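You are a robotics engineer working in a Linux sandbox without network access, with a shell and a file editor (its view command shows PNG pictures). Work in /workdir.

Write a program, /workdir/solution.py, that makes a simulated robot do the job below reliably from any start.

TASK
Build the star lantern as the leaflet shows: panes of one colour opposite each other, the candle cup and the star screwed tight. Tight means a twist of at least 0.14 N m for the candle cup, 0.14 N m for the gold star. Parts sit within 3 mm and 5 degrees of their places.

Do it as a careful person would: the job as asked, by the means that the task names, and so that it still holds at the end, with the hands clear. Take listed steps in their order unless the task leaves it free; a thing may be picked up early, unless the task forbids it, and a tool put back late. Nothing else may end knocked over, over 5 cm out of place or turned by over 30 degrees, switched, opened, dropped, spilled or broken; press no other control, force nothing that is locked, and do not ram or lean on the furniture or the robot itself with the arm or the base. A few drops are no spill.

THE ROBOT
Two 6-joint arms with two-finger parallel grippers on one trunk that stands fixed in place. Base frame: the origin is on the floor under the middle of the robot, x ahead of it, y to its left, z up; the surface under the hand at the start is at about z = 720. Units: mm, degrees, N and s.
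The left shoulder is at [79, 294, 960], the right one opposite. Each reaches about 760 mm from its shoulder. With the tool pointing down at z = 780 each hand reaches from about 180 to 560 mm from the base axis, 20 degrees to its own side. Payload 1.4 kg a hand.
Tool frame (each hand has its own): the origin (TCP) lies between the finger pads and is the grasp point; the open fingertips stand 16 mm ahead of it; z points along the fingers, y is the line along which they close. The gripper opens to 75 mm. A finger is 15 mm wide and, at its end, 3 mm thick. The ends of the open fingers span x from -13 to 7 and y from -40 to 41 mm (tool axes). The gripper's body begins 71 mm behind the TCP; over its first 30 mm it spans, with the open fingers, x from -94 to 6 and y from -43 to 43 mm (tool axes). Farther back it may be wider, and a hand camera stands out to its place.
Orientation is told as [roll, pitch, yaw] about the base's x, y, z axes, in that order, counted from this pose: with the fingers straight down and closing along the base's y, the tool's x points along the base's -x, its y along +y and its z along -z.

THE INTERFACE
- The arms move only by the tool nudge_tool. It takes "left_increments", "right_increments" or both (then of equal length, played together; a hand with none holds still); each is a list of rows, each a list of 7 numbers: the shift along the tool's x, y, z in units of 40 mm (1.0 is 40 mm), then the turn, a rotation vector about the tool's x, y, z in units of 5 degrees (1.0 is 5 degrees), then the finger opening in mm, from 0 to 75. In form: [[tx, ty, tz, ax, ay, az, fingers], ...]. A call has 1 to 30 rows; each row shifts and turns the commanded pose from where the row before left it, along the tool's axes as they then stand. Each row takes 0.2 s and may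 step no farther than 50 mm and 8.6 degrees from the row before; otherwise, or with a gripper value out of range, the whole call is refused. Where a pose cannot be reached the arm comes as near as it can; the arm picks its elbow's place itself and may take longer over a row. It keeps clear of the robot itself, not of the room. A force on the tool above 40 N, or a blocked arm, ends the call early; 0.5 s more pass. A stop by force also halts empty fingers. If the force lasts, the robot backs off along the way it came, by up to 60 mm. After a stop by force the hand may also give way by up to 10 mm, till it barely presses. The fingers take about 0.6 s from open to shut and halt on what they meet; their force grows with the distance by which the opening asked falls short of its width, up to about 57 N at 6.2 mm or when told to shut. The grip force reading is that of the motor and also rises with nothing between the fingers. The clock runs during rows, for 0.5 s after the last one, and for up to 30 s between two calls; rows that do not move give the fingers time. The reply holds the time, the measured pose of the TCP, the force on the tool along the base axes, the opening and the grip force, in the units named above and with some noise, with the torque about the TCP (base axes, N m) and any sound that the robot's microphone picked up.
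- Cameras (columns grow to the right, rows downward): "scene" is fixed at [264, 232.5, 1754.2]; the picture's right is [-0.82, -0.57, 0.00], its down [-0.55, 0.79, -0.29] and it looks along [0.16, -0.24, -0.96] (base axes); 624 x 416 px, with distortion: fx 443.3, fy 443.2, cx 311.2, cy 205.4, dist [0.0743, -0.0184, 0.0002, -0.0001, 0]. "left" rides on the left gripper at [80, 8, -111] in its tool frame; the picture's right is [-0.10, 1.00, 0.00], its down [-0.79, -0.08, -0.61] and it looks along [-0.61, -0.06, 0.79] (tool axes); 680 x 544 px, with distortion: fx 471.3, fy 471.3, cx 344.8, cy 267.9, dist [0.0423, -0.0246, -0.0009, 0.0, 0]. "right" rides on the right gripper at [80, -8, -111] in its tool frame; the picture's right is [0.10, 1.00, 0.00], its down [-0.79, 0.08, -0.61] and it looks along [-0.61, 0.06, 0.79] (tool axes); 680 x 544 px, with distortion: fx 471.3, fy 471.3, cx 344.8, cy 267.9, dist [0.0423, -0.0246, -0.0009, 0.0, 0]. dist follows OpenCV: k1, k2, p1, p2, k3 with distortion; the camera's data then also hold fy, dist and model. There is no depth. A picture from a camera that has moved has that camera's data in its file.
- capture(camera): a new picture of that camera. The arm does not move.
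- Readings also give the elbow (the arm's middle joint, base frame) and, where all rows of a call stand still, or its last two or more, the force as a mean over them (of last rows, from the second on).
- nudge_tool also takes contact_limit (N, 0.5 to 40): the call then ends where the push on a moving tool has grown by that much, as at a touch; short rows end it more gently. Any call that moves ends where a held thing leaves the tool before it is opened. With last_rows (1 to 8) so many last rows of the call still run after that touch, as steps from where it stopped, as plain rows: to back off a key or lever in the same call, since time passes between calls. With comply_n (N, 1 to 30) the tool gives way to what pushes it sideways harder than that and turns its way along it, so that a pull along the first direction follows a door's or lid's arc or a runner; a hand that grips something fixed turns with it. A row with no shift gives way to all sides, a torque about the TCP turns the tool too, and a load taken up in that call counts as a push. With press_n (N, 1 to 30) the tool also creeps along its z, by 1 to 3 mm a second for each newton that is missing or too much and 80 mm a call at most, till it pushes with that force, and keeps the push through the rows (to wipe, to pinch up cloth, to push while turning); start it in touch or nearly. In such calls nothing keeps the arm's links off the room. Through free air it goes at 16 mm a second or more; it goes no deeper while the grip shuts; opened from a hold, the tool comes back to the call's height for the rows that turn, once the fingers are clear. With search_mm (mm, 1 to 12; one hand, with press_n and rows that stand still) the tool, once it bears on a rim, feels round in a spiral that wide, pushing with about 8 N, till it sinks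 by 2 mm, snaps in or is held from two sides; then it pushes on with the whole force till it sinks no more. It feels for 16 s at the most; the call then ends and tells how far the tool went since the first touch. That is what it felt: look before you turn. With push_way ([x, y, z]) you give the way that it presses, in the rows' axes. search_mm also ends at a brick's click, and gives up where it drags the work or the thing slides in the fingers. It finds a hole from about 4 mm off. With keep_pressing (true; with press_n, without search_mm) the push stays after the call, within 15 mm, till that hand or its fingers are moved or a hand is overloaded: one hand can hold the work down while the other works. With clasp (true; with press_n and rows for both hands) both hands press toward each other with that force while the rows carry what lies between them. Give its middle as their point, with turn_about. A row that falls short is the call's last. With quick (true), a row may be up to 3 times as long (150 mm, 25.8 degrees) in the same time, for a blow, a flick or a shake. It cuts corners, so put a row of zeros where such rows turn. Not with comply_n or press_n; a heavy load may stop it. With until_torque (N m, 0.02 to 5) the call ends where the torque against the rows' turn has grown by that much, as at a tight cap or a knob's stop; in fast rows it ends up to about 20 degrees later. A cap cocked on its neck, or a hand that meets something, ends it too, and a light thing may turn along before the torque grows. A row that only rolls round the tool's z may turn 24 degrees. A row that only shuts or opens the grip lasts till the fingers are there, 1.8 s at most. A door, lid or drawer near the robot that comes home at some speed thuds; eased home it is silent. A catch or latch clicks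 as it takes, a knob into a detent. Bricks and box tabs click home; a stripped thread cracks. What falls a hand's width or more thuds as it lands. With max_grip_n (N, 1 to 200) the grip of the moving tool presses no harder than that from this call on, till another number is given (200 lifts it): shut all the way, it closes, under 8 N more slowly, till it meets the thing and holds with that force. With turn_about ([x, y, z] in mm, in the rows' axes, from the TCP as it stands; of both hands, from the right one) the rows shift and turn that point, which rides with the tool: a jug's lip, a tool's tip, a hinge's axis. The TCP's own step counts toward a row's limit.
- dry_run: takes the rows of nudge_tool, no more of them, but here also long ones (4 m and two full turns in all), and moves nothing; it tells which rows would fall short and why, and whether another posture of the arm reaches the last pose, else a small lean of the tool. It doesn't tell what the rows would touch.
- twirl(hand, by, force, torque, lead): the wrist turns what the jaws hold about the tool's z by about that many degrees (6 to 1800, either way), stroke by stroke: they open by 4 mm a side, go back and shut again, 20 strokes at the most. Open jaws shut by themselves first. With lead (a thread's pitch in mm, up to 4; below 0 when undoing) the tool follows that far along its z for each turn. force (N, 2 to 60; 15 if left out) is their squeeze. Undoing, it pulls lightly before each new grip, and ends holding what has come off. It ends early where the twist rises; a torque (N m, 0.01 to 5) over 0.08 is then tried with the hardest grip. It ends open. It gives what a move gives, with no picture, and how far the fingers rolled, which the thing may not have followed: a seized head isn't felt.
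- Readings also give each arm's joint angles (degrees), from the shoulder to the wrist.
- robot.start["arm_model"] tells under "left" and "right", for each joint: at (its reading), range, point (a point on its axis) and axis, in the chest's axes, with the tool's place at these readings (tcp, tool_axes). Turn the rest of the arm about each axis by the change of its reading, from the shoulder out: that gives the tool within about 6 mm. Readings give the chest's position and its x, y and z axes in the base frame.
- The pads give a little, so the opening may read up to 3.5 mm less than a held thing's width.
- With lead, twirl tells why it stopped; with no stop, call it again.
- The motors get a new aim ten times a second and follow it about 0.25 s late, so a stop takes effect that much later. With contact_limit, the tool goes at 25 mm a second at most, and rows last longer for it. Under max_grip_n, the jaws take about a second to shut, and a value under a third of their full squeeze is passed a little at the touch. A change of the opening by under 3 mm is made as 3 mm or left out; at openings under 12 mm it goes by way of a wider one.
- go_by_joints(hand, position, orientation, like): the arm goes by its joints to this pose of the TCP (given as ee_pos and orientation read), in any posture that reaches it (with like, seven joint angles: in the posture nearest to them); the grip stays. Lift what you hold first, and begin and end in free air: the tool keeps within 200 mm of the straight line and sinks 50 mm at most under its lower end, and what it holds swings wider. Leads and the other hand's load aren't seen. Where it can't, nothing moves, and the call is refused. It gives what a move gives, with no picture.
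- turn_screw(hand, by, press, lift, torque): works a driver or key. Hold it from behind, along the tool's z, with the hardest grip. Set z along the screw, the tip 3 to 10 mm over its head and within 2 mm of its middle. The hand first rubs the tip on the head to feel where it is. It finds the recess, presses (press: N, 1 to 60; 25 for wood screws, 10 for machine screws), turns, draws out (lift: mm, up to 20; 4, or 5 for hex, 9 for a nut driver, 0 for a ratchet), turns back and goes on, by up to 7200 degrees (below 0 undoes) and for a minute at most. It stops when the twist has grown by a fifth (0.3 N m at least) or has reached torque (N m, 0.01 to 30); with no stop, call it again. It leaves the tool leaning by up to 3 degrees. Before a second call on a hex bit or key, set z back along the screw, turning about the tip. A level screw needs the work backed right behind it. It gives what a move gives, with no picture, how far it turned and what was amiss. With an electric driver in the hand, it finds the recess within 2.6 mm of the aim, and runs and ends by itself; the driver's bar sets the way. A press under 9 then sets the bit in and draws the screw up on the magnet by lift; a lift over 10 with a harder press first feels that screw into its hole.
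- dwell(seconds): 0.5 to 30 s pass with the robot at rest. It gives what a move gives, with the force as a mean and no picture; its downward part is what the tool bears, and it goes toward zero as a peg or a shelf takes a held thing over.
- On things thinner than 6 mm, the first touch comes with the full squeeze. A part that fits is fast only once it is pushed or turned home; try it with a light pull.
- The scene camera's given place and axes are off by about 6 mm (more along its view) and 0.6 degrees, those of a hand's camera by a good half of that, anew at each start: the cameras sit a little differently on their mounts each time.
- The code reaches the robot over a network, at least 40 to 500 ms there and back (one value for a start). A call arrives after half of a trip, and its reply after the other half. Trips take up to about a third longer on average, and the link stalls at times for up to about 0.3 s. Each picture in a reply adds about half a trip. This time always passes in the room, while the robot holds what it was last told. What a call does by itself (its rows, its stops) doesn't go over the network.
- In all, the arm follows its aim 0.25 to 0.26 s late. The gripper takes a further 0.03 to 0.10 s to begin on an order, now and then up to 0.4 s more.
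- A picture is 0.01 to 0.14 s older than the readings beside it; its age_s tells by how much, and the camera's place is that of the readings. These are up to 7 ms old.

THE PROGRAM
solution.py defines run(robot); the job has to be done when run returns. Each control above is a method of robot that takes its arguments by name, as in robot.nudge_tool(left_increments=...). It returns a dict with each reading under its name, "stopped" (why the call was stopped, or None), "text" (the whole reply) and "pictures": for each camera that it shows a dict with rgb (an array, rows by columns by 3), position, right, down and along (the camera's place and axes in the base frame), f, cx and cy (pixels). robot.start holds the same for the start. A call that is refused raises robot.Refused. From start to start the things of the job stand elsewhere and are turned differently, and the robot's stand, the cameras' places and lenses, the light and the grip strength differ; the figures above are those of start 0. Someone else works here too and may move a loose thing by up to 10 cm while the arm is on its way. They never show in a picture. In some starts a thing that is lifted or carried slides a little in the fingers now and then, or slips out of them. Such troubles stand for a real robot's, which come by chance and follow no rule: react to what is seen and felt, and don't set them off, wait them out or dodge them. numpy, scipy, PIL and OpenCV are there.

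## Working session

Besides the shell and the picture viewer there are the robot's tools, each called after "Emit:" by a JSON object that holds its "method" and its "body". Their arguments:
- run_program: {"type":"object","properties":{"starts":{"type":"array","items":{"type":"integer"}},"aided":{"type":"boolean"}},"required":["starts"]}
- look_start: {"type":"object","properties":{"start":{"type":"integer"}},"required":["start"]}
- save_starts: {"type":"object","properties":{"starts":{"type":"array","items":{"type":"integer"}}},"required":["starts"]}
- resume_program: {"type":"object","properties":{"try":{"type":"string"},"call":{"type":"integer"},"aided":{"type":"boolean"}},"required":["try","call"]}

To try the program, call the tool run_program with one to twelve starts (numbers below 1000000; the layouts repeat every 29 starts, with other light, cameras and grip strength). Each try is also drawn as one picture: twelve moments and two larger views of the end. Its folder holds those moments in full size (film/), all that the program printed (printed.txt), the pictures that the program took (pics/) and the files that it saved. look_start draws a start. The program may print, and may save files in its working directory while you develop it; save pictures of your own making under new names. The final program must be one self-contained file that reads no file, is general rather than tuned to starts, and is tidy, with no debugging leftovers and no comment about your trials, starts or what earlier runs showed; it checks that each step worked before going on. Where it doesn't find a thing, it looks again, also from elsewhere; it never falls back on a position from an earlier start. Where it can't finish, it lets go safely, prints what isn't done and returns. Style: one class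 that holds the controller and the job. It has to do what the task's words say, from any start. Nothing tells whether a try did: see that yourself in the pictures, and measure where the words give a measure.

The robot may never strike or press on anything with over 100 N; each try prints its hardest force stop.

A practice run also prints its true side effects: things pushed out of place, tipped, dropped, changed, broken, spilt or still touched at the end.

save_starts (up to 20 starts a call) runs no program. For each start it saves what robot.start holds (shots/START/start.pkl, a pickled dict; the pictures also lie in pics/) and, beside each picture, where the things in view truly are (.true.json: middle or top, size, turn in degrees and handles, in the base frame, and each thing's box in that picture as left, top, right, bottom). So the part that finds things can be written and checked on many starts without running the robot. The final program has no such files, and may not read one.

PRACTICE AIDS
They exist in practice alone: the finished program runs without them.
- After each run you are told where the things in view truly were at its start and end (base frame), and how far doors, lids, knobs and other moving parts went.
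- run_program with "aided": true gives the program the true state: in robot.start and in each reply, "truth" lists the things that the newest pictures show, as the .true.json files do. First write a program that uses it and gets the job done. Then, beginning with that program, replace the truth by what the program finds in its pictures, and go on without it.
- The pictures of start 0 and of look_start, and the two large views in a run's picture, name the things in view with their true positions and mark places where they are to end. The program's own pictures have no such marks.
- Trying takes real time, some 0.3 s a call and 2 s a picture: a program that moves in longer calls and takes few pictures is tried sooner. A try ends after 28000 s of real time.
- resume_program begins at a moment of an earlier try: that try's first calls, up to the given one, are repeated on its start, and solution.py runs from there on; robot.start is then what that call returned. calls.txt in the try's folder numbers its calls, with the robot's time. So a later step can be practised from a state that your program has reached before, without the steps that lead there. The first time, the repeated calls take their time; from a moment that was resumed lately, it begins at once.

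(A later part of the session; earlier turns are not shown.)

```bash
cd /workdir; ls; wc -l src/*; cat dev/build.sh; pkill -f mon.txt; cat src/a_head.py src/a_const.py
```

```text
__pycache__
dev
pics
runs
shots
solution.py
src
start0
t
tmp
    62 src/a_const.py
   138 src/a_head.py
   125 src/a_parts.py
    30 src/b0_init.py
   179 src/b_arm.py
    45 src/b_kin.py
   144 src/b_plan.py
   233 src/c_look.py
   219 src/c_vision.py
    80 src/d_survey.py
   118 src/e_choose.py
   134 src/e_grip.py
   198 src/f_fit.py
    80 src/f_screw.py
    52 src/f_steps.py
  1837 total
#!/bin/bash
# usage: build.sh script.py  (dev build)   |  build.sh final
cd /workdir/src
F="a_head.py a_const.py a_parts.py b0_init.py b_kin.py b_arm.py b_plan.py c_vision.py c_look.py $(ls d_*.py e_*.py f_*.py 2>/dev/null)"
if [ "$1" = final ]; then cat $F z_run.py > ../solution.py; else cat $F ../dev/devrun.py ../$1 > ../solution.py; fi
cat $F ../dev/devrun.py > ../dev/lib.py
python -m py_compile ../solution.py && wc -l ../solution.py
"""Builds the star lantern with two soft arms, guided by edge models fitted to camera pictures.

Units are mm, degrees, N and s. Poses are 4x4 matrices. Every part has its origin at the middle of its foot.
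"""
import itertools
from types import SimpleNamespace as Record

import cv2
import numpy as np
from numpy.lib.stride_tricks import sliding_window_view
from scipy.sparse.csgraph import dijkstra
from scipy.spatial import ConvexHull
from scipy.spatial.transform import Rotation

cv2.setNumThreads(1)

X, Y, Z = np.eye(3)
DOWN = np.diag([-1.0, 1.0, -1.0])
SQUARE = np.array([(1, 1), (-1, 1), (-1, -1), (1, -1)], float)


def unit(vectors):
    return vectors / np.maximum(np.linalg.norm(vectors, axis=-1, keepdims=True), 1e-9)


def rotation(vector):
    return cv2.Rodrigues(np.radians(np.asarray(vector, float)))[0]


def pose(position=(0, 0, 0), axes=np.eye(3)):
    matrix = np.eye(4)
    matrix[:3, :3], matrix[:3, 3] = axes, position
    return matrix


def spun(angle, axis=Z):
    return pose(axes=rotation(angle * np.asarray(axis, float)))


def inverse(matrix):
    return np.linalg.inv(matrix)


def placed(matrix, points):
    return np.asarray(points, float) @ matrix[:3, :3].T + matrix[:3, 3]


def difference(new, old):
    """The shift and the turn, in base axes, that take one pose to another."""
    relative = new[:3, :3] @ old[:3, :3].T
    return np.r_[new[:3, 3] - old[:3, 3], np.degrees(cv2.Rodrigues(relative)[0].ravel())]


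def moved(matrix, change):
    change = np.r_[change, np.zeros(6 - len(change))]
    return pose(matrix[:3, 3] + change[:3], rotation(change[3:]) @ matrix[:3, :3])


def lifted(matrix, height):
    return pose(height * Z) @ matrix


def held_at(position, yaw, tilt, side=0):
    """A tool pose: fingers down, tipped forward by tilt and then swung round by yaw."""
    return pose(position, rotation(yaw * Z) @ rotation(-tilt * Y) @ rotation(side * X) @ DOWN)


def ramp(values, low, high):
    return np.clip((values - low) / (high - low), 0, 1)


def spread(shift, turn):
    return np.diag(np.r_[np.ones(3) * shift, np.ones(3) * turn] ** 2)


def rectangle(x0, x1, y0, y1, z):
    return np.array([(x1, y1, z), (x0, y1, z), (x0, y0, z), (x1, y0, z)], float)


def square(half, z, x=0, y=0):
    return rectangle(x - half, x + half, y - half, y + half, z)


def circle(radius, z, count=20):
    angles = np.arange(count) * 2 * np.pi / count
    return np.c_[radius * np.cos(angles), radius * np.sin(angles), np.full(count, z)]


def loop(corners):
    return list(zip(corners, np.roll(corners, -1, axis=0)))


def cage(bottom, top):
    return loop(bottom) + loop(top) + list(zip(bottom, top))


def block(x0, x1, y0, y1, z0, z1):
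    return np.r_[rectangle(x0, x1, y0, y1, z0), rectangle(x0, x1, y0, y1, z1)]


def pillar(half, z0, z1, x=0, y=0):
    return np.r_[square(half, z0, x, y), square(half, z1, x, y)]


def drum(radius, z0, z1):
    return np.r_[circle(radius, z0, 10), circle(radius, z1, 10)]


def faces(corners):
    """Fourteen planes (normal, distance), some perhaps repeated, that bound the convex hull of some corners."""
    planes = ConvexHull(corners).equations * [1, 1, 1, -1]
    return np.resize(planes[np.unique(planes.round(2) + 0.0, axis=0, return_index=True)[1]], (14, 4))


def filling(corners):
    """The corners of a convex solid and a coarse grid of points in it."""
    ticks = [np.linspace(low, high, int((high - low) / 15) + 2) for low, high in zip(corners.min(0), corners.max(0))]
    grid, planes = np.stack(np.meshgrid(*ticks), -1).reshape(-1, 3), faces(corners)
    return np.r_[corners, grid[(grid @ planes[:, :3].T - planes[:, 3]).max(1) < 0.5]]


def shape(edges=(), solids=(), rods=(), **more):
    """Edges and round walls (radius, foot, top) show in pictures; convex solids hide and obstruct."""
    boxes = [block(*np.c_[solid.min(0), solid.max(0)].ravel()) for solid in solids]
    cloud = np.concatenate([filling(solid) for solid in solids]) if 'colour' in more else None
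    return Record(edges=np.array(edges, float).reshape(-1, 2, 3), rods=rods, boxes=np.reshape(boxes, (-1, 8, 3)),
                  planes=np.reshape([faces(solid) for solid in solids], (-1, 14, 4)), solids=solids, cloud=cloud, **more)


def solids_of(bodies):
    """The planes and bounding corners of some bodies' solids in the base frame, widened by each body's blur."""
    planes, boxes = [], []
    for body in bodies:
        normals = body.shape.planes[..., :3] @ body.pose[:3, :3].T
        distances = body.shape.planes[..., 3] + normals @ body.pose[:3, 3] + getattr(body, 'blur', 0)
        planes.append(np.dstack([normals, distances]))
        boxes.append(placed(body.pose, body.shape.boxes))
    return np.concatenate(planes), np.concatenate(boxes)


# The arm: each joint's plane of turning and its offset from the joint before, and the tool on the last one.
HINGES = [(0, 1), (2, 0), (2, 0), (2, 0), (1, 2), (0, 1)]
LINKS = np.array([(0, 0, 0), (20, 0, 0), (0, 0, 264), (245, 0, 60), (0, 0, -74), (0, 0, 0)], float)
FLANGE = pose((-44, 0, -166.35), DOWN)
LOWEST, HIGHEST = np.array([-140, -80, -58, -175, -86, -115]), np.array([140, 112, 82, -5, 86, 115])
FRICTION, LOAD_FRICTION = np.array([0.52, 0.05, 0.5, 0.62, 0.72, 0.8]), np.array([0, 1.5, 0.55, 0.5, 0.6, 0])
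BACKLASH = np.array([0.13, 0.02, 0.02, 0.02, 0.07, 0.04])
SAG = np.array([0, 0.2, 0.15, 0.07, 0.35, 0])
STIFFNESS = np.radians([80e3, 80e3, 80e3, 12e3, 12e3, 12e3])

# How far the true arm may be from its readings: stand, joint offsets, sag under load, play under load, free play.
ARM_DOUBT = np.array([11, 8, 3, 0.2, 0.2, 0.4, 0.8, 0.8, 1.0, 2.2, 2.2, 2.2, 0, 0.5, 0.5, 0.6, 0.5, 0.2,
                      0, 0, 0, 0.3, 0.4, 0.3, 0.15, 0.1, 0.1, 0.2, 0.3, 0.35])

# A finger's outline as its own camera sees it, with y counted from the finger's inner face.
FINGER_OUTLINE = np.array([(9.3, 24.1, -56.5), (8.6, 15.8, -34.5), (8.1, 7.6, -13.7), (8, 5.1, 0.7), (7.8, 3, 13.5),
                           (7.8, 0.2, 12.5), (-2.6, 0.2, 12.7), (-13.9, 0.3, 1.1), (-24.5, 0.8, -11.4),
                           (-41.9, 2.1, -30.7)])
# Its cross sections: z, far edge x, thickness.
FINGER_SECTIONS = np.array([(14, -3, 3), (-14, -27, 8), (-35, -48, 16), (-60, -88, 26), (-70, -88, 27)], float)


def finger_shape(sign):
    cuts = [rectangle(far, 8.5, 0, sign * thickness, z) for z, far, thickness in FINGER_SECTIONS]
    return shape(solids=[np.r_[a, b] for a, b in zip(cuts, cuts[1:])])


def finger_balls():
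    """Balls (x, y, z, radius) that fill a finger."""
    balls = []
    for z in (12.5, 7, 1, -6, -14, -23, -33, -45, -58):
        far, thickness = (np.interp(-z, -FINGER_SECTIONS[:, 0], FINGER_SECTIONS[:, n]) for n in (1, 2))
        radius = thickness / 2
        count = int((8.5 - far) / (thickness + 4)) + 2
        balls += [(x, radius, z, radius) for x in np.linspace(8.5 - radius, far + radius, count)]
    return np.array(balls)


FINGERS = {sign: finger_shape(sign) for sign in (-1, 1)}
FINGER_BALLS = finger_balls()
PALM = shape(solids=[block(-94, 10, -66, 66, -101, -62)])

# Solids and balls of the links, by the frame that they ride on: shoulder, elbow, wrist pitch, tool.
LINK_SHAPES = {
    0: shape(solids=[block(-45, 45, -42, 42, -40, 310)]),
    1: shape(solids=[block(-20, 275, -32, 32, 25, 95)]),
    2: shape(solids=[block(-32, 70, -34, 34, -40, 32), block(30, 102, -30, 30, -104, -40)]),
    4: shape(solids=[block(-94, 10, -45, 45, -101, -61), drum(30, -196, -101) + (-44, 0, 0),
                     block(-20, 100, -10, 10, -132, -118), block(72, 106, -24, 24, -140, -104)]),
}
LINK_BALLS = {
    1: np.array([(x, 0, 60, 46) for x in range(0, 241, 40)], float),
    2: np.array([(0, 0, 0, 48), (40, 0, -20, 42), (55, 0, -74, 39), (80, 0, -74, 39)], float),
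    4: np.array([(x, y, -83, 20) for x in (-76, -53, -31, -9) for y in (-27, 0, 27)]
                + [(-44, 0, z, 32) for z in (-115, -140, -166)] + [(x, 0, -125, 10) for x in (0, 20, 40, 60)]
                + [(88, y, -121, 22) for y in (-6, 6)], float),
}

STAND_OFF = 45
SPARE = 16
```

```bash
cd /workdir; cat src/a_parts.py src/b0_init.py src/b_kin.py
```

```text
def board_shape():
    """The board with its racks, holders and corner brackets. Its origin lies under the middle of the base."""
    racks = [block(-148, -112, 176, 404, 0, 13.7), block(-175, -65, -400.3, -209.3, 0, 19.9)]
    edges = loop(rectangle(-214.8, 124.8, -419.8, 419.8, 0))
    edges += [edge for rack in racks for edge in cage(rack[:4], rack[4:])]
    edges += [edge for radius in (12.5, 18.1) for edge in loop(circle(radius, 7) + (-159.8, -139.8, 0))]
    solids = racks + [drum(18, 0, 7) + (-160, -140, 0), pillar(2.5, 0, 6, -80, -140), block(-215, 125, -420, 420, -9, 0)]
    for signs in SQUARE:
        corners = np.array([(66, 36), (75.7, 36), (75.7, 75.7), (36, 75.7), (36, 66)]) * signs
        top = np.c_[corners, np.full(5, 7.7)]
        edges += loop(top)[:4] + loop(top * (1, 1, 0))[:4]
        solids += [block(top[2, 0], end[0], top[2, 1], end[1], 0, 8) for end in top[::4]]
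    return shape(edges, solids)


def plate_edges(hole):
    holes = [edge for corner in 50 * SQUARE for z in (0.3, 17.7) for edge in loop(square(hole, z, *corner))]
    return cage(square(64.9, 0.3), square(64.9, 17.7)) + holes


def post_shape():
    """A post with tenons at both ends and grooves in its -x and +y faces."""
    edges = cage(square(9.9, 14), square(9.9, 142)) + cage(square(5, 1), square(5, 155))
    for side in (-2.05, 2.05):
        edges += [((-9.9, side, 14), (-9.9, side, 142)), ((side, 9.9, 14), (side, 9.9, 142))]
    return shape(edges, [pillar(9.9, 14, 142), pillar(5, 0.5, 155.5)], colour='post', middle=78)


def star_shape():
    angles, radii = np.arange(10) * np.pi / 5, np.tile([22, 9.5], 5)
    rim, hubs = np.c_[radii * np.sin(angles), 0 * angles, 33 + radii * np.cos(angles)], [(0, 5, 33), (0, -5, 33)]
    edges = loop(rim) + loop(circle(12.9, 1.2)) + loop(circle(12.9, 14.8))
    edges += [(corner, hub) for corner in rim[::2] for hub in hubs]
    points = [np.r_[rim[[n - 1, n, n + 1]], hubs] for n in range(0, 10, 2)]
    return shape(edges, [drum(13, 0.5, 15.5)] + points, [(12.9, 1.2, 14.8)], colour='brass', middle=22)


def pane_shape():
    corners = block(-44, 44, -1.45, 1.45, 0, 127)
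    return shape(cage(corners[:4], corners[4:]), [corners], colour='glass', middle=63.5)


SHAPES = {
    'board': board_shape(),
    'base': shape(plate_edges(5.5) + loop(circle(3, 27, 8)), [pillar(64.9, 0, 17.7), drum(3, 17, 27)], [(3, 18, 27)],
                  colour='wood', middle=9),
    'cup': shape(loop(circle(16, 0.2)) + loop(circle(16, 29.8)) + loop(circle(13, 29.8)), [drum(16, 0, 29.8)],
                 [(16, 0, 30)], colour='brass', middle=15),
    'candle': shape(loop(circle(11, 0)) + loop(circle(11, 68.5)), [drum(11, 0, 68.5), drum(7, 68, 72), drum(1, 72, 80)],
                    [(11, 0, 68.5)], colour='wax', middle=36),
    'post': post_shape(),
    'pane': pane_shape(),
    'frame': shape(plate_edges(5.8) + cage(square(35.2, 0.3), square(35.2, 17.7)),
                   [placed(spun(90 * n), block(35.2, 64.9, -64.9, 64.9, 0.3, 17.7)) for n in range(4)],
                   colour='wood', middle=9),
    'roof': shape(cage(square(72.4, 12), square(14.9, 47)) + cage(square(14.9, 47), square(14.9, 69))[4:]
                  + loop(circle(3, 77.5, 8)),
                  [np.r_[square(72.4, 10), square(72.4, 12), square(14.9, 47)], pillar(14.9, 47, 69),
                   pillar(34, 0, 10), drum(3, 69, 77.5)], [(3, 69, 77.5)], colour='tin', middle=30),
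    'star': star_shape(),
}

# Room to keep out of, in the board's frame: the table, the leaflet behind the board and what lies beside it.
SURROUNDINGS = shape(solids=[block(-900, 600, -1200, 1200, -200, -9), block(-20, 500, -800, -445, -9, 135),
                             np.r_[rectangle(138, 600, -330, 330, -9), rectangle(215, 600, -330, 330, 300)]])

POST_RACK = [(-130, 200 + 60 * n, 0) for n in range(4)]
PANE_RACK = [(-120, -227 - 52 * n, 0) for n in range(4)]


def handling(kind, width, spots, yaws, tilts, turns, best_tilt, backs=(0,), lift=30, gap=5, hover=22, **more):
    """The grips on a part (tool poses in its frame), how handy each is, and the turns that leave the part alike."""
    planes = solids_of([Record(shape=PALM, pose=np.eye(4), blur=3)] + [
        Record(shape=form, pose=pose(sign * (width / 2 + 1.5) * Y)) for sign, form in FINGERS.items()])[0]
    grips, merits = [], []
    for spot, yaw, tilt, back in itertools.product(spots, yaws, tilts, backs):
        grip = held_at(spot, yaw, tilt) @ pose(-back * Z)
        points = placed(inverse(grip), SHAPES[kind].cloud)
        if (planes[..., :3] @ points.T - planes[..., 3:]).max(1).min() > 0:
            grips.append(grip)
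            merits.append(-abs(tilt - best_tilt) / 150 - 0.05 * spots.index(spot) - 0.03 * back)
    return Record(width=width, grips=np.array(grips), merits=np.array(merits), turns=np.array(turns), lift=lift, gap=gap,
                  hover=hover, **more)


def all_round(count):
    return [spun(360 * n / count) for n in range(count)]


def heights(*values):
    return [(0, 0, value) for value in values]


# The lift clears a part's rack, the entry is how far above its seat a part first meets the lantern, and the
# slack (shifts and turns in its own axes) is how far it may be off there. The part is brought to the hover and
# lined up at the gap, both counted from there. The stances are the ways in which it comes to rest: its tip,
# its roll and the height of its middle.
HANDLING = {
    'cup': handling('cup', 32, heights(21, 25), [0], range(-40, 131, 5), all_round(24), 35, weight=0.4, entry=9,
                    slack=(0.5, 0.5, 2.5, 1.2, 1.2, 30), stances=[(0, 0, 15)]),
    'candle': handling('candle', 22, heights(52, 58), [0], range(-40, 91, 10), all_round(24), 35, (0, 6), weight=0.25,
                       entry=16, slack=(0.8, 0.8, 2.5, 2, 2, 30), stances=[(0, 0, 36)]),
    'post': handling('post', 20, heights(112, 128, 95), range(0, 360, 90), range(-90, 91, 10),
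                     [np.eye(4), pose(156 * Z) @ spun(180, unit(Y - X))], 35, (0, 8), weight=0.3, lift=34, entry=14,
                     slack=(0.65, 0.65, 2.5, 1.2, 1.2, 1.5), stances=[(90, 0, 10), (90, 180, 10)]),
    'pane': handling('pane', 3, [(x, 0, z) for z in (112, 119) for x in (0, 15, -15)], [0], range(-90, 96, 5), all_round(2),
                     60, weight=0.5, lift=40, entry=128, gap=19, hover=28, slack=(0.8, 0.45, 2.5, 1.2, 0.8, 0.4), stances=[]),
    'frame': handling('frame', 30, [(x, y, z) for z in (17, 20) for x in (0, 10, -10) for y in (50, -50)], [0],
                      range(-40, 61, 10), all_round(4), 30, weight=1.0, entry=14, gap=6,
                      slack=(0.65, 0.65, 2.5, 0.8, 0.8, 0.5), stances=[(0, 0, 9)]),
    'roof': handling('roof', 30, heights(62, 66), [0], range(-50, 91, 10), all_round(4), 35, weight=0.8, entry=10, gap=6,
                     slack=(0.6, 0.6, 2.5, 1, 1, 0.8), stances=[(0, 0, 30)]),
    'star': handling('star', 26, heights(12, 17, 6), (0, 60, 75, 90, 105, 120), range(-140, 151, 10), all_round(2), 80, (0, 5, 9),
                     weight=0.3, entry=9, slack=(0.5, 0.5, 2.5, 1.2, 1.2, 30), stances=[(0, 0, 22), (105, 0, 9.8)]),
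}

# Where each part belongs in the base's frame. Posts and panes are given by the turn about the base's middle.
SEATS = {'cup': pose(18 * Z), 'candle': pose(32 * Z), 'post': pose((50, -50, 4)), 'pane': pose((0, 50, 18)),
         'frame': pose(146 * Z), 'roof': pose(154 * Z), 'star': pose(223 * Z)}

# The parts that are screwed on: the heights and tilts of the grips that may turn them, and the push that steadies them.
TURNING_SQUEEZE, TIGHT = 28, 0.22
THREADED = {'cup': Record(grips=[(23, 35), (23, 45), (24, 53), (23, 20)], push=2), 'star': Record(grips=[(12.5, 80), (13, 88)], push=4)}


class Setback(Exception):
    """A step has gone wrong and has to be begun again."""


class LanternBuilder:
    """Drives the robot through the steps of the leaflet."""

    def __init__(self, robot):
        self.robot = robot
        self.random = np.random.default_rng(0)
        self.arms = [self.arm_of('left', 1), self.arm_of('right', -1)]
        self.things, self.greys, self.unrest = [], {}, 0
        self.board = self.base = self.scene_pose = None
        self.read(robot.start)

    def arm_of(self, name, side):
        points = np.array(self.robot.start['arm_model'][name]['point']) + self.robot.start['chest position']
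        return Record(name=name, side=side, foot=np.r_[points[0, :2], points[1, 2]], joints=np.zeros(6), aimed=None,
                      home=np.array([38.0 * side, -12, 14, -28, 0, 0]), opening=75, squeeze=15, held=None, grasp=None,
                      grasp_doubt=None, soon=[], stop=None, adrift=False,
                      errors=np.zeros(30), doubt=np.diag(ARM_DOUBT ** 2), mount=None, mount_score=-1, lens=None,
                      wear=np.ones(6), bias=np.zeros(6), kick=np.tile([1.4, 1.15, 1.15, 1.1, 1.2, 1.15], (2, 1)))

    def add(self, kind, where=None):
        part = Record(kind=kind, shape=SHAPES[kind], colour=getattr(SHAPES[kind], 'colour', None), pose=where, guess=where,
                      spread=spread(1, 1), firm=where is not None, seat=None, riders=[], carrier=None)
        self.things.append(part)
        return part

    # ---------------------------------------------------------------- kinematics
    # Joint angles are counted alike for both arms: azimuth, three pitches, wrist yaw and wrist roll.

    @staticmethod
    def links(arm, joints):
        """The frames at shoulder, elbow, wrist pitch, wrist centre and tool, for any number of postures."""
        angles = np.radians(joints)
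        frames, here = [], pose(arm.foot)
        for angle, (a, b), offset in zip(np.moveaxis(angles, -1, 0), HINGES, LINKS):
            step = np.tile(np.eye(4), np.shape(angle) + (1, 1))
            step[..., a, a] = step[..., b, b] = np.cos(angle)
            step[..., b, a], step[..., a, b], step[..., :3, 3] = np.sin(angle), -np.sin(angle), offset
            here = here @ step
            frames.append(here)
        return np.array(frames[1:5] + [here @ FLANGE])

    def forward(self, arm, joints):
        return self.links(arm, joints)[-1]

    @staticmethod
    def backward(arm, tools):
        """The joint angles of tool poses; NaN where they are out of reach."""
        wrist = tools @ inverse(FLANGE)
        x, y, z = np.moveaxis(wrist[..., :3, 3] - arm.foot, -1, 0)
        azimuth = np.arctan2(y, x)
        cos, sin = np.cos(azimuth)[..., None], np.sin(azimuth)[..., None]
        out, side = cos * wrist[..., 0, :3] + sin * wrist[..., 1, :3], cos * wrist[..., 1, :3] - sin * wrist[..., 0, :3]
        pitch = np.arctan2(out[..., 2], wrist[..., 2, 2])
        out, up = np.hypot(x, y) - LINKS[1][0] - LINKS[4][2] * np.sin(pitch), z - LINKS[4][2] * np.cos(pitch)
        upper, fore = LINKS[2][2], np.linalg.norm(LINKS[3])
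        bend = (out ** 2 + up ** 2 - upper ** 2 - fore ** 2) / (2 * upper * fore)
        bend = np.arccos(np.where(np.abs(bend) < 1, bend, np.nan))
        shoulder = np.arctan2(out, up) - np.arctan2(fore * np.sin(bend), upper + fore * np.cos(bend))
        elbow = bend - np.arctan2(LINKS[3][0], LINKS[3][2])
        wrist_pitch = (pitch - shoulder - elbow + 1.5 * np.pi) % (2 * np.pi) - 1.5 * np.pi
        return np.degrees(np.stack([azimuth, shoulder, elbow, wrist_pitch, -np.arcsin(np.clip(side[..., 2], -1, 1)),
                                    np.arctan2(side[..., 0], side[..., 1])], -1))

    def jacobian(self, arm, joints, point):
        """How a point that rides on the tool shifts and turns per degree of each joint."""
        shoulder, elbow, pitch, centre, tool = self.links(arm, joints)
        axes = np.array([Z, shoulder[:3, 1], elbow[:3, 1], pitch[:3, 1], centre[:3, 0], centre[:3, 2]])
        origins = np.array([arm.foot, shoulder[:3, 3], elbow[:3, 3], pitch[:3, 3], centre[:3, 3], centre[:3, 3]])
        return np.c_[np.radians(np.cross(axes, point - origins)), axes].T
```

```bash
cd /workdir; cat src/b_arm.py src/b_plan.py
```

```text
    # ---------------------------------------------------------------- where the arms truly are

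    def loads(self, arm, joints):
        """The hand's weight on each joint, scaled to about one."""
        frames = self.links(arm, joints)
        middle = frames[4] @ (-35, 0, -110, 1)
        levers = [np.cross(frames[n, ..., :3, axis], (middle - frames[n, ..., 3])[..., :3])[..., 2] / -scale
                  for n, axis, scale in ((0, 1, 450), (1, 1, 300), (2, 1, 120), (3, 0, 70), (3, 2, 12))]
        return np.stack([0 * levers[0]] + levers, -1)

    def skew(self, arm, joints):
        """By how much the joints truly stand off their readings, as far as the pictures have shown."""
        load = self.loads(arm, joints)
        _, offset, sag, play, free = arm.errors.reshape(5, 6)
        return offset + sag * load + play * np.tanh(5 * load) + free

    @staticmethod
    def stand(arm):
        return moved(pose(arm.foot), arm.errors[:6]) @ pose(-arm.foot)

    def true_links(self, arm, joints=None):
        joints = arm.joints if joints is None else joints
        return self.stand(arm) @ self.links(arm, joints + self.skew(arm, joints))

    def tool(self, arm, joints=None):
        return self.true_links(arm, joints)[-1]

    def reach(self, arm, tools):
        """The joint readings at which the true tool has these poses; NaN where it cannot."""
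        true = self.backward(arm, inverse(self.stand(arm)) @ tools)
        joints, near = true.copy(), ((true > LOWEST - 8) & (true < HIGHEST + 8)).all(-1)
        joints[near] -= self.skew(arm, true[near] - self.skew(arm, true[near]))
        return np.where(((joints > LOWEST) & (joints < HIGHEST)).all(-1, keepdims=True), joints, np.nan)

    def error_map(self, arm, point):
        """How each of the arm's errors shifts and turns a point that rides on the tool."""
        jacobian, load = self.jacobian(arm, arm.joints, point), self.loads(arm, arm.joints)
        stand = np.eye(6)
        stand[:3, 3:] = np.radians(np.cross(np.eye(3), point - arm.foot)).T
        return np.c_[stand, jacobian, jacobian * load, jacobian * np.tanh(5 * load), jacobian]

    def learn(self, arm, view):
        """Takes a hand camera's fitted pose into the estimate of its arm's errors."""
        gain = arm.doubt @ self.error_map(arm, view.guess[:3, 3]).T @ np.linalg.inv(view.spread)
        arm.errors = arm.errors + gain @ difference(view.pose, view.guess)
        kept = np.linalg.inv(np.linalg.inv(view.spread) + np.linalg.inv(9 * view.doubt))
        arm.doubt = arm.doubt - gain @ (view.spread - kept) @ gain.T
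        self.carry_along(arm)

    def carry_along(self, arm):
        if arm.held:
            arm.held.pose = self.tool(arm) @ arm.grasp

    def read(self, reply):
        """Takes over the readings of a reply. The tool's pose refines the coarser joint readings."""
        self.reply = reply
        for arm in self.arms:
            read = np.array(reply[arm.name + '_joint angles'])[[0, 1, 3, 4, 5, 6]]
            joints = (read - (0, 0, 90, 90, 90, 0)) * (-arm.side, 1, 1, 1, arm.side, arm.side)
            axes = Rotation.from_euler('xyz', reply[arm.name + '_orientation'], degrees=True).as_matrix() @ DOWN
            tool, scale = pose(reply[arm.name + '_ee_pos'], axes), np.array([3, 3, 3, 1, 1, 1.0])
            jacobian = self.jacobian(arm, joints, tool[:3, 3]) / scale[:, None]
            miss = difference(tool, self.forward(arm, joints)) / scale
            joints = joints + np.linalg.solve(jacobian.T @ jacobian + np.eye(6), jacobian.T @ miss)
            joints = np.clip(arm.joints, joints - BACKLASH, joints + BACKLASH)
            fade = np.r_[np.ones(24), np.exp(-np.abs(joints - arm.joints) / 8)]
            arm.errors = arm.errors * fade
            arm.doubt = arm.doubt * np.outer(fade, fade) + np.diag((1 - fade ** 2) * ARM_DOUBT ** 2)
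            arm.joints, arm.width = joints, reply[arm.name + '_gripper_width']
            self.carry_along(arm)

    # ---------------------------------------------------------------- moving against joint friction

    def band(self, arm, joints):
        """How far each joint's aim has to lie off the middle of its friction band to keep it moving."""
        return arm.wear * (FRICTION + LOAD_FRICTION * np.abs(self.loads(arm, joints)))

    def resting(self, arm, joints):
        """The aim that keeps joints in the middle of their friction band, under the weight of the hand and its part."""
        aim = joints - SAG * self.loads(arm, joints) - arm.bias
        if arm.held:
            middle = placed(self.forward(arm, joints) @ arm.grasp, arm.held.shape.middle * Z)
            aim = aim + self.lean(arm, joints, HANDLING[arm.held.kind].weight * Z, middle)
        return aim

    def anchor(self, arm):
        """Gives the arm an absolute aim where it stands, as the sum of many steps does not stay true."""
        for rise in (0, 2):
            arm.aimed = np.clip(self.resting(arm, arm.joints) - (0, rise, 0, 0, 0, 0), LOWEST, HIGHEST)
            tool = self.forward(arm, arm.aimed)
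            angles = Rotation.from_matrix(tool[:3, :3] @ DOWN).as_euler('xyz', degrees=True)
            try:
                self.read(self.robot.go_by_joints(hand=arm.name, position=tool[:3, 3].tolist(), orientation=angles.tolist()))
                arm.adrift = False
                return
            except self.robot.Refused:
                continue
        arm.aimed, arm.adrift = arm.joints, True

    def play(self, arm, aims, **options):
        """Sends joint aims, one a row. Tells whether they all ran."""
        rows = []
        for aim in aims:
            for count in range(1, 9):
                tools = self.forward(arm, np.linspace(arm.aimed, aim, count + 1))
                steps = np.array([difference(step, np.eye(4)) for step in inverse(tools[:-1]) @ tools[1:]])
                if (np.linalg.norm(steps.reshape(-1, 2, 3), axis=2) < (49, 8.4)).all():
                    break
            rows += [[*(step[:3] / 40).tolist(), *(step[3:] / 5).tolist(), float(arm.opening)] for step in steps]
            arm.aimed = aim
        for chunk in np.array_split(rows, -(-len(rows) // 30)):
            self.read(self.robot.nudge_tool(**{arm.name + '_increments': chunk.tolist()}, max_grip_n=arm.squeeze, **options))
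            if self.reply['stopped']:
                arm.stop = self.reply['stopped']
                self.anchor(arm)
                return False
        return True

    def lean(self, arm, joints, force, point):
        """How far the aims must lie beyond the joints for a point on the tool to bear on something with a force."""
        return np.degrees(self.jacobian(arm, joints, point)[:3].T @ force) / STIFFNESS

    def follow(self, arm, path, speed=1.0, learn=True, push=None, **options):
        """Runs along a joint path, with each joint's aim ahead of it by its friction, or keeping up a push."""
        path = np.array(path)
        tools, turns = self.forward(arm, path), np.diff(path, axis=0)
        lengths = np.maximum(np.linalg.norm(np.diff(tools[:, :3, 3], axis=0), axis=1) / 28, np.abs(turns).max(1) / 5)
        marks = np.r_[0, np.cumsum(lengths + 1e-6)]
        share = np.linspace(0, 1, int(1.4 * marks[-1] / speed) + 3)
        share = marks[-1] * share ** 2 * (3 - 2 * share)
        postures = np.array([np.interp(share, marks, column) for column in path.T]).T
        ways, steps = np.zeros(6), np.diff(postures, axis=0)
        aims = []
        for posture, step in zip(postures[1:], steps):
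            ways = np.where(np.abs(step) > 0.15 / len(steps), np.sign(step), ways)
            lean = self.lean(arm, posture, *push) if push else 0
            aims.append(self.resting(arm, posture) + ways * self.band(arm, posture) + lean)
        done = self.play(arm, aims + [aims[-1], aims[-1] if push else self.resting(arm, path[-1])], **options)
        if done and learn:
            short = (path[-1] - arm.joints) * ways * (np.abs(steps[-3:].sum(0)) > 0.4) / self.band(arm, path[-1])
            arm.wear = np.clip(arm.wear + np.clip(0.15 * short, -0.05, 0.05), 0.6, 1.6)
        return done

    def trim(self, arm, goal, point, weights, tries=10):
        """Taps single joints with short pulses until the weighted miss of a point on the tool is below one."""
        choices = np.array(list(itertools.product((0, 1), repeat=6)), float)[1:]
        jacobian = weights @ self.jacobian(arm, goal, point)
        effect, band = (jacobian ** 2).sum(0), self.band(arm, goal)
        for attempt in range(tries):
            miss = jacobian @ (goal - arm.joints)
            if miss @ miss < 1 + 0.2 * max(attempt - 3, 0):
                return True
            used = jacobian * choices[:, None]
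            normal = used.transpose(0, 2, 1) @ used + np.diag(0.1 * effect + 1e-3)
            steps = np.linalg.solve(normal, (miss @ used)[..., None])[..., 0]
            scatter = choices * band * 0.1 + 0.3 * np.abs(steps)
            step = steps[(((miss - steps @ jacobian.T) ** 2).sum(1) + scatter ** 2 @ effect).argmin()]
            ways, before = np.sign(step), arm.joints
            side = (ways > 0).astype(int), np.arange(6)
            pulse = self.resting(arm, before) + ways * arm.kick[side] * band + 1.2 * step
            if not self.play(arm, [pulse, pulse, self.resting(arm, before + step)]):
                return False
            gone = (arm.joints - before) * ways
            change = 0.5 * (np.abs(step) - gone) / band + 0.07 * (gone < 0.04)
            arm.kick[side] += np.abs(ways) * np.clip(change, -0.25, 0.25)
            arm.kick = np.clip(arm.kick, 0.5, 2.2)
            strayed = (gone <= 0) & (np.abs(arm.joints - before) > 0.25)
            arm.bias = np.clip(arm.bias + strayed * np.sign(arm.joints - before) * 0.5 * band, -2 * band, 2 * band)
        return np.linalg.norm(jacobian @ (goal - arm.joints)) < 1

    def relax(self, arm):
        """Lets the arm rest where it stands, without pushing."""
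        self.play(arm, [self.resting(arm, arm.joints)] * 2)

    def fingers(self, arm, opening, squeeze=None):
        """Sets the opening, or shuts the fingers with a given force."""
        arm.opening, arm.squeeze = min(opening, 75), squeeze or arm.squeeze
        self.play(arm, [arm.aimed] * (3 if opening == 0 else 1))

    # ---------------------------------------------------------------- keeping clear

    def arm_bodies(self, arm, blur, joints=None, opening=None):
        frames = self.true_links(arm, joints)
        half = (arm.width if opening is None else opening) / 2
        return ([Record(shape=form, pose=frames[n], blur=blur) for n, form in LINK_SHAPES.items()]
                + [Record(shape=form, pose=frames[4] @ pose(sign * half * Y), blur=blur / 2)
                   for sign, form in FINGERS.items()])

    def other(self, arm):
        return self.arms[arm is self.arms[0]]

    def obstacles(self, arm, ignore=(), partner=True):
        """The solids that an arm has to avoid."""
        skipped = [id(body) for body in (arm.held, *ignore)]
        bodies = [body for body in self.things if id(body) not in skipped and body.pose is not None]
        if self.board:
            bodies.append(Record(shape=SURROUNDINGS, pose=self.board.pose))
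        other = self.other(arm)
        postures = [other.joints, *other.soon] if partner else []
        return bodies + [body for posture in postures for body in self.arm_bodies(other, 12, posture)]

    @staticmethod
    def room(points, radii, bodies):
        """For each row of balls, the least distance to the bodies' solids, up to 30."""
        planes, boxes = solids_of(bodies)
        grown = np.concatenate([np.full(len(body.shape.boxes), getattr(body, 'blur', 0)) for body in bodies])[:, None]
        low, high = (boxes.min(1) - grown).astype(np.float32), (boxes.max(1) + grown).astype(np.float32)
        near = (low < points.max((0, 1)) + 70).all(1) & (high > points.min((0, 1)) - 70).all(1)
        planes, low, high, rough = planes[near], low[near], high[near], points.astype(np.float32)
        apart = sum(np.maximum(np.maximum(low[:, n] - rough[..., n, None], rough[..., n, None] - high[:, n]), 0) ** 2
                    for n in range(3))
        row, ball, solid = np.nonzero(apart < ((radii + 30) ** 2)[:, None])
        beyond = (np.einsum('nkd,nd->nk', planes[solid, :, :3], points[row, ball]) - planes[solid, :, 3]).max(1, initial=-99)
        boxed = np.sqrt(apart[row, ball, solid])
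        least = np.full(len(points), 30.0)
        np.minimum.at(least, row, np.where(boxed > 0, np.maximum(beyond, boxed), beyond) - radii[ball])
        return least

    def clearance(self, arm, postures, bodies, opening=None, load=None):
        """How far the arm, with its load (points in the tool's frame), stays from the bodies in each posture."""
        finger = FINGER_BALLS + (0, (arm.width if opening is None else opening) / 2, 0, 0)
        groups = [*LINK_BALLS.items(), (4, finger), (4, finger * (1, -1, 1, 1))]
        if load is not None:
            groups.append((4, np.c_[load, np.zeros(len(load))]))
        radii, least = np.concatenate([balls[:, 3] for _, balls in groups]), []
        for chunk in np.array_split(postures, len(postures) // 40 + 1):
            frames = self.true_links(arm, chunk)
            points = np.concatenate([balls[:, :3] @ frames[n, :, :3, :3].transpose(0, 2, 1) + frames[n, :, None, :3, 3]
                                     for n, balls in groups], 1)
            trunk = (np.hypot(points[..., 0], np.maximum(np.abs(points[..., 1]) - 330, 0)) - radii - 150
                     + np.maximum(points[..., 2] - radii - 1020, 0))
            least.append(np.minimum(self.room(points, radii, bodies), trunk.min(1)))
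        return np.concatenate(least)

    @staticmethod
    def load_of(arm):
        return placed(arm.grasp, arm.held.shape.cloud) if arm.held else None

    def route(self, arm, goal, margin=16):
        """A joint path to a posture that keeps clear of everything, or None."""
        bodies, load = self.obstacles(arm), self.load_of(arm)
        ends = np.array([arm.joints, goal])
        at_ends, weights = self.clearance(arm, ends, bodies, load=load), np.array([9, 9, 7, 4, 3, 2])

        def free(postures):
            away = np.linalg.norm((postures[:, None] - ends) * weights, axis=2)
            needed = np.minimum(margin, (at_ends - 1.5 + 0.15 * away).min(1))
            fine = self.clearance(arm, postures, bodies, load=load) >= needed
            if arm.held:
                fine &= self.over_table(self.tool(arm, postures)[:, :3, 3]) | (away.min(1) < 80)
            return fine

        nodes, known = ends, {}
        for scatter in (0, 0.15, 0.5, 1, 1.5, 2):
            if scatter:
                share = np.clip(self.random.uniform(-0.5, 1.5, (30, 1)), 0, 1)
                raised = self.random.uniform(2, 30, (30, 1)) * (0, -1, 0.25, 0.6, 0, 0)
                extra = ends[0] + share * (ends[1] - ends[0]) + raised
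                extra = np.clip(extra + scatter * self.random.normal(0, (8, 6, 10, 12, 12, 12), (30, 6)), LOWEST, HIGHEST)
                nodes = np.r_[nodes, extra[free(extra)]]
            costs = np.linalg.norm((nodes[:, None] - nodes) * weights, axis=2) + 40
            for _ in range(25):
                for pair, fine in known.items():
                    costs[pair] = costs[pair[::-1]] = costs[pair] * fine
                before, chain = dijkstra(costs, indices=1, return_predecessors=True)[1], [0]
                while before[chain[-1]] >= 0:
                    chain.append(before[chain[-1]])
                if len(chain) == 1:
                    break
                for a, b in zip(chain, chain[1:]):
                    if (a, b) not in known:
                        known[a, b] = free(np.linspace(nodes[a], nodes[b], int(costs[a, b] / 18) + 1)).all()
                    if not known[a, b]:
                        break
                else:
                    return nodes[chain]
        return None

    def over_table(self, points):
        local = placed(inverse(self.board.pose), points)
        return (local[..., 0] > -262) & (np.abs(local[..., 1]) < 470)

    def travel(self, arm, goal, path=None):
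        """Takes the arm to a posture through free air. If the other arm is in the way, that one gives way."""
        other = self.other(arm)
        if np.isnan(goal).any():
            raise Setback(f'a goal of the {arm.name} arm is out of reach')
        if self.clearance(arm, goal[None], self.arm_bodies(other, 12), load=self.load_of(arm))[0] < 15:
            self.travel(other, other.home)
        for _ in range(3):
            self.anchor(arm)
            path = self.route(arm, goal) if path is None else path
            if path is None and not other.held and np.abs(other.joints - other.home).max() > 5:
                self.travel(other, other.home)
                path = self.route(arm, goal)
            path = self.route(arm, goal, margin=7) if path is None else path
            if path is None:
                raise Setback(f'no free way for the {arm.name} arm')
            done = self.follow(arm, np.concatenate([np.linspace(a, b, 8) for a, b in zip(path, path[1:])]))
            self.check_hold(arm)
            if done and not arm.adrift and np.abs(arm.joints - goal).max() < 3:
                return
            path = None
        raise Setback(f'the {arm.name} arm does not get to its goal')

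    @staticmethod
    def leeway(postures):
        """How many degrees the joints have to their limits; negative out of reach."""
        return np.nan_to_num(np.minimum(postures - LOWEST, HIGHEST - postures).min(-1), nan=-1)

    def straight(self, arm, start, end, count=8):
        """The postures along a straight move of the tool; NaN where it leaves the reach."""
        change = difference(end, start)
        return self.reach(arm, np.array([moved(start, share * change) for share in np.linspace(0, 1, count)]))

    def slide(self, arm, goal, speed=0.4, push=None):
        """Moves the tool straight to a pose, as far as it can reach."""
        path = self.straight(arm, self.tool(arm), goal, 12)
        path = [arm.joints, *path[1:][np.isfinite(path[1:]).all(1)]]
        done = len(path) > 1 and self.follow(arm, path, speed, False, push)
        self.check_hold(arm)
        return done
```

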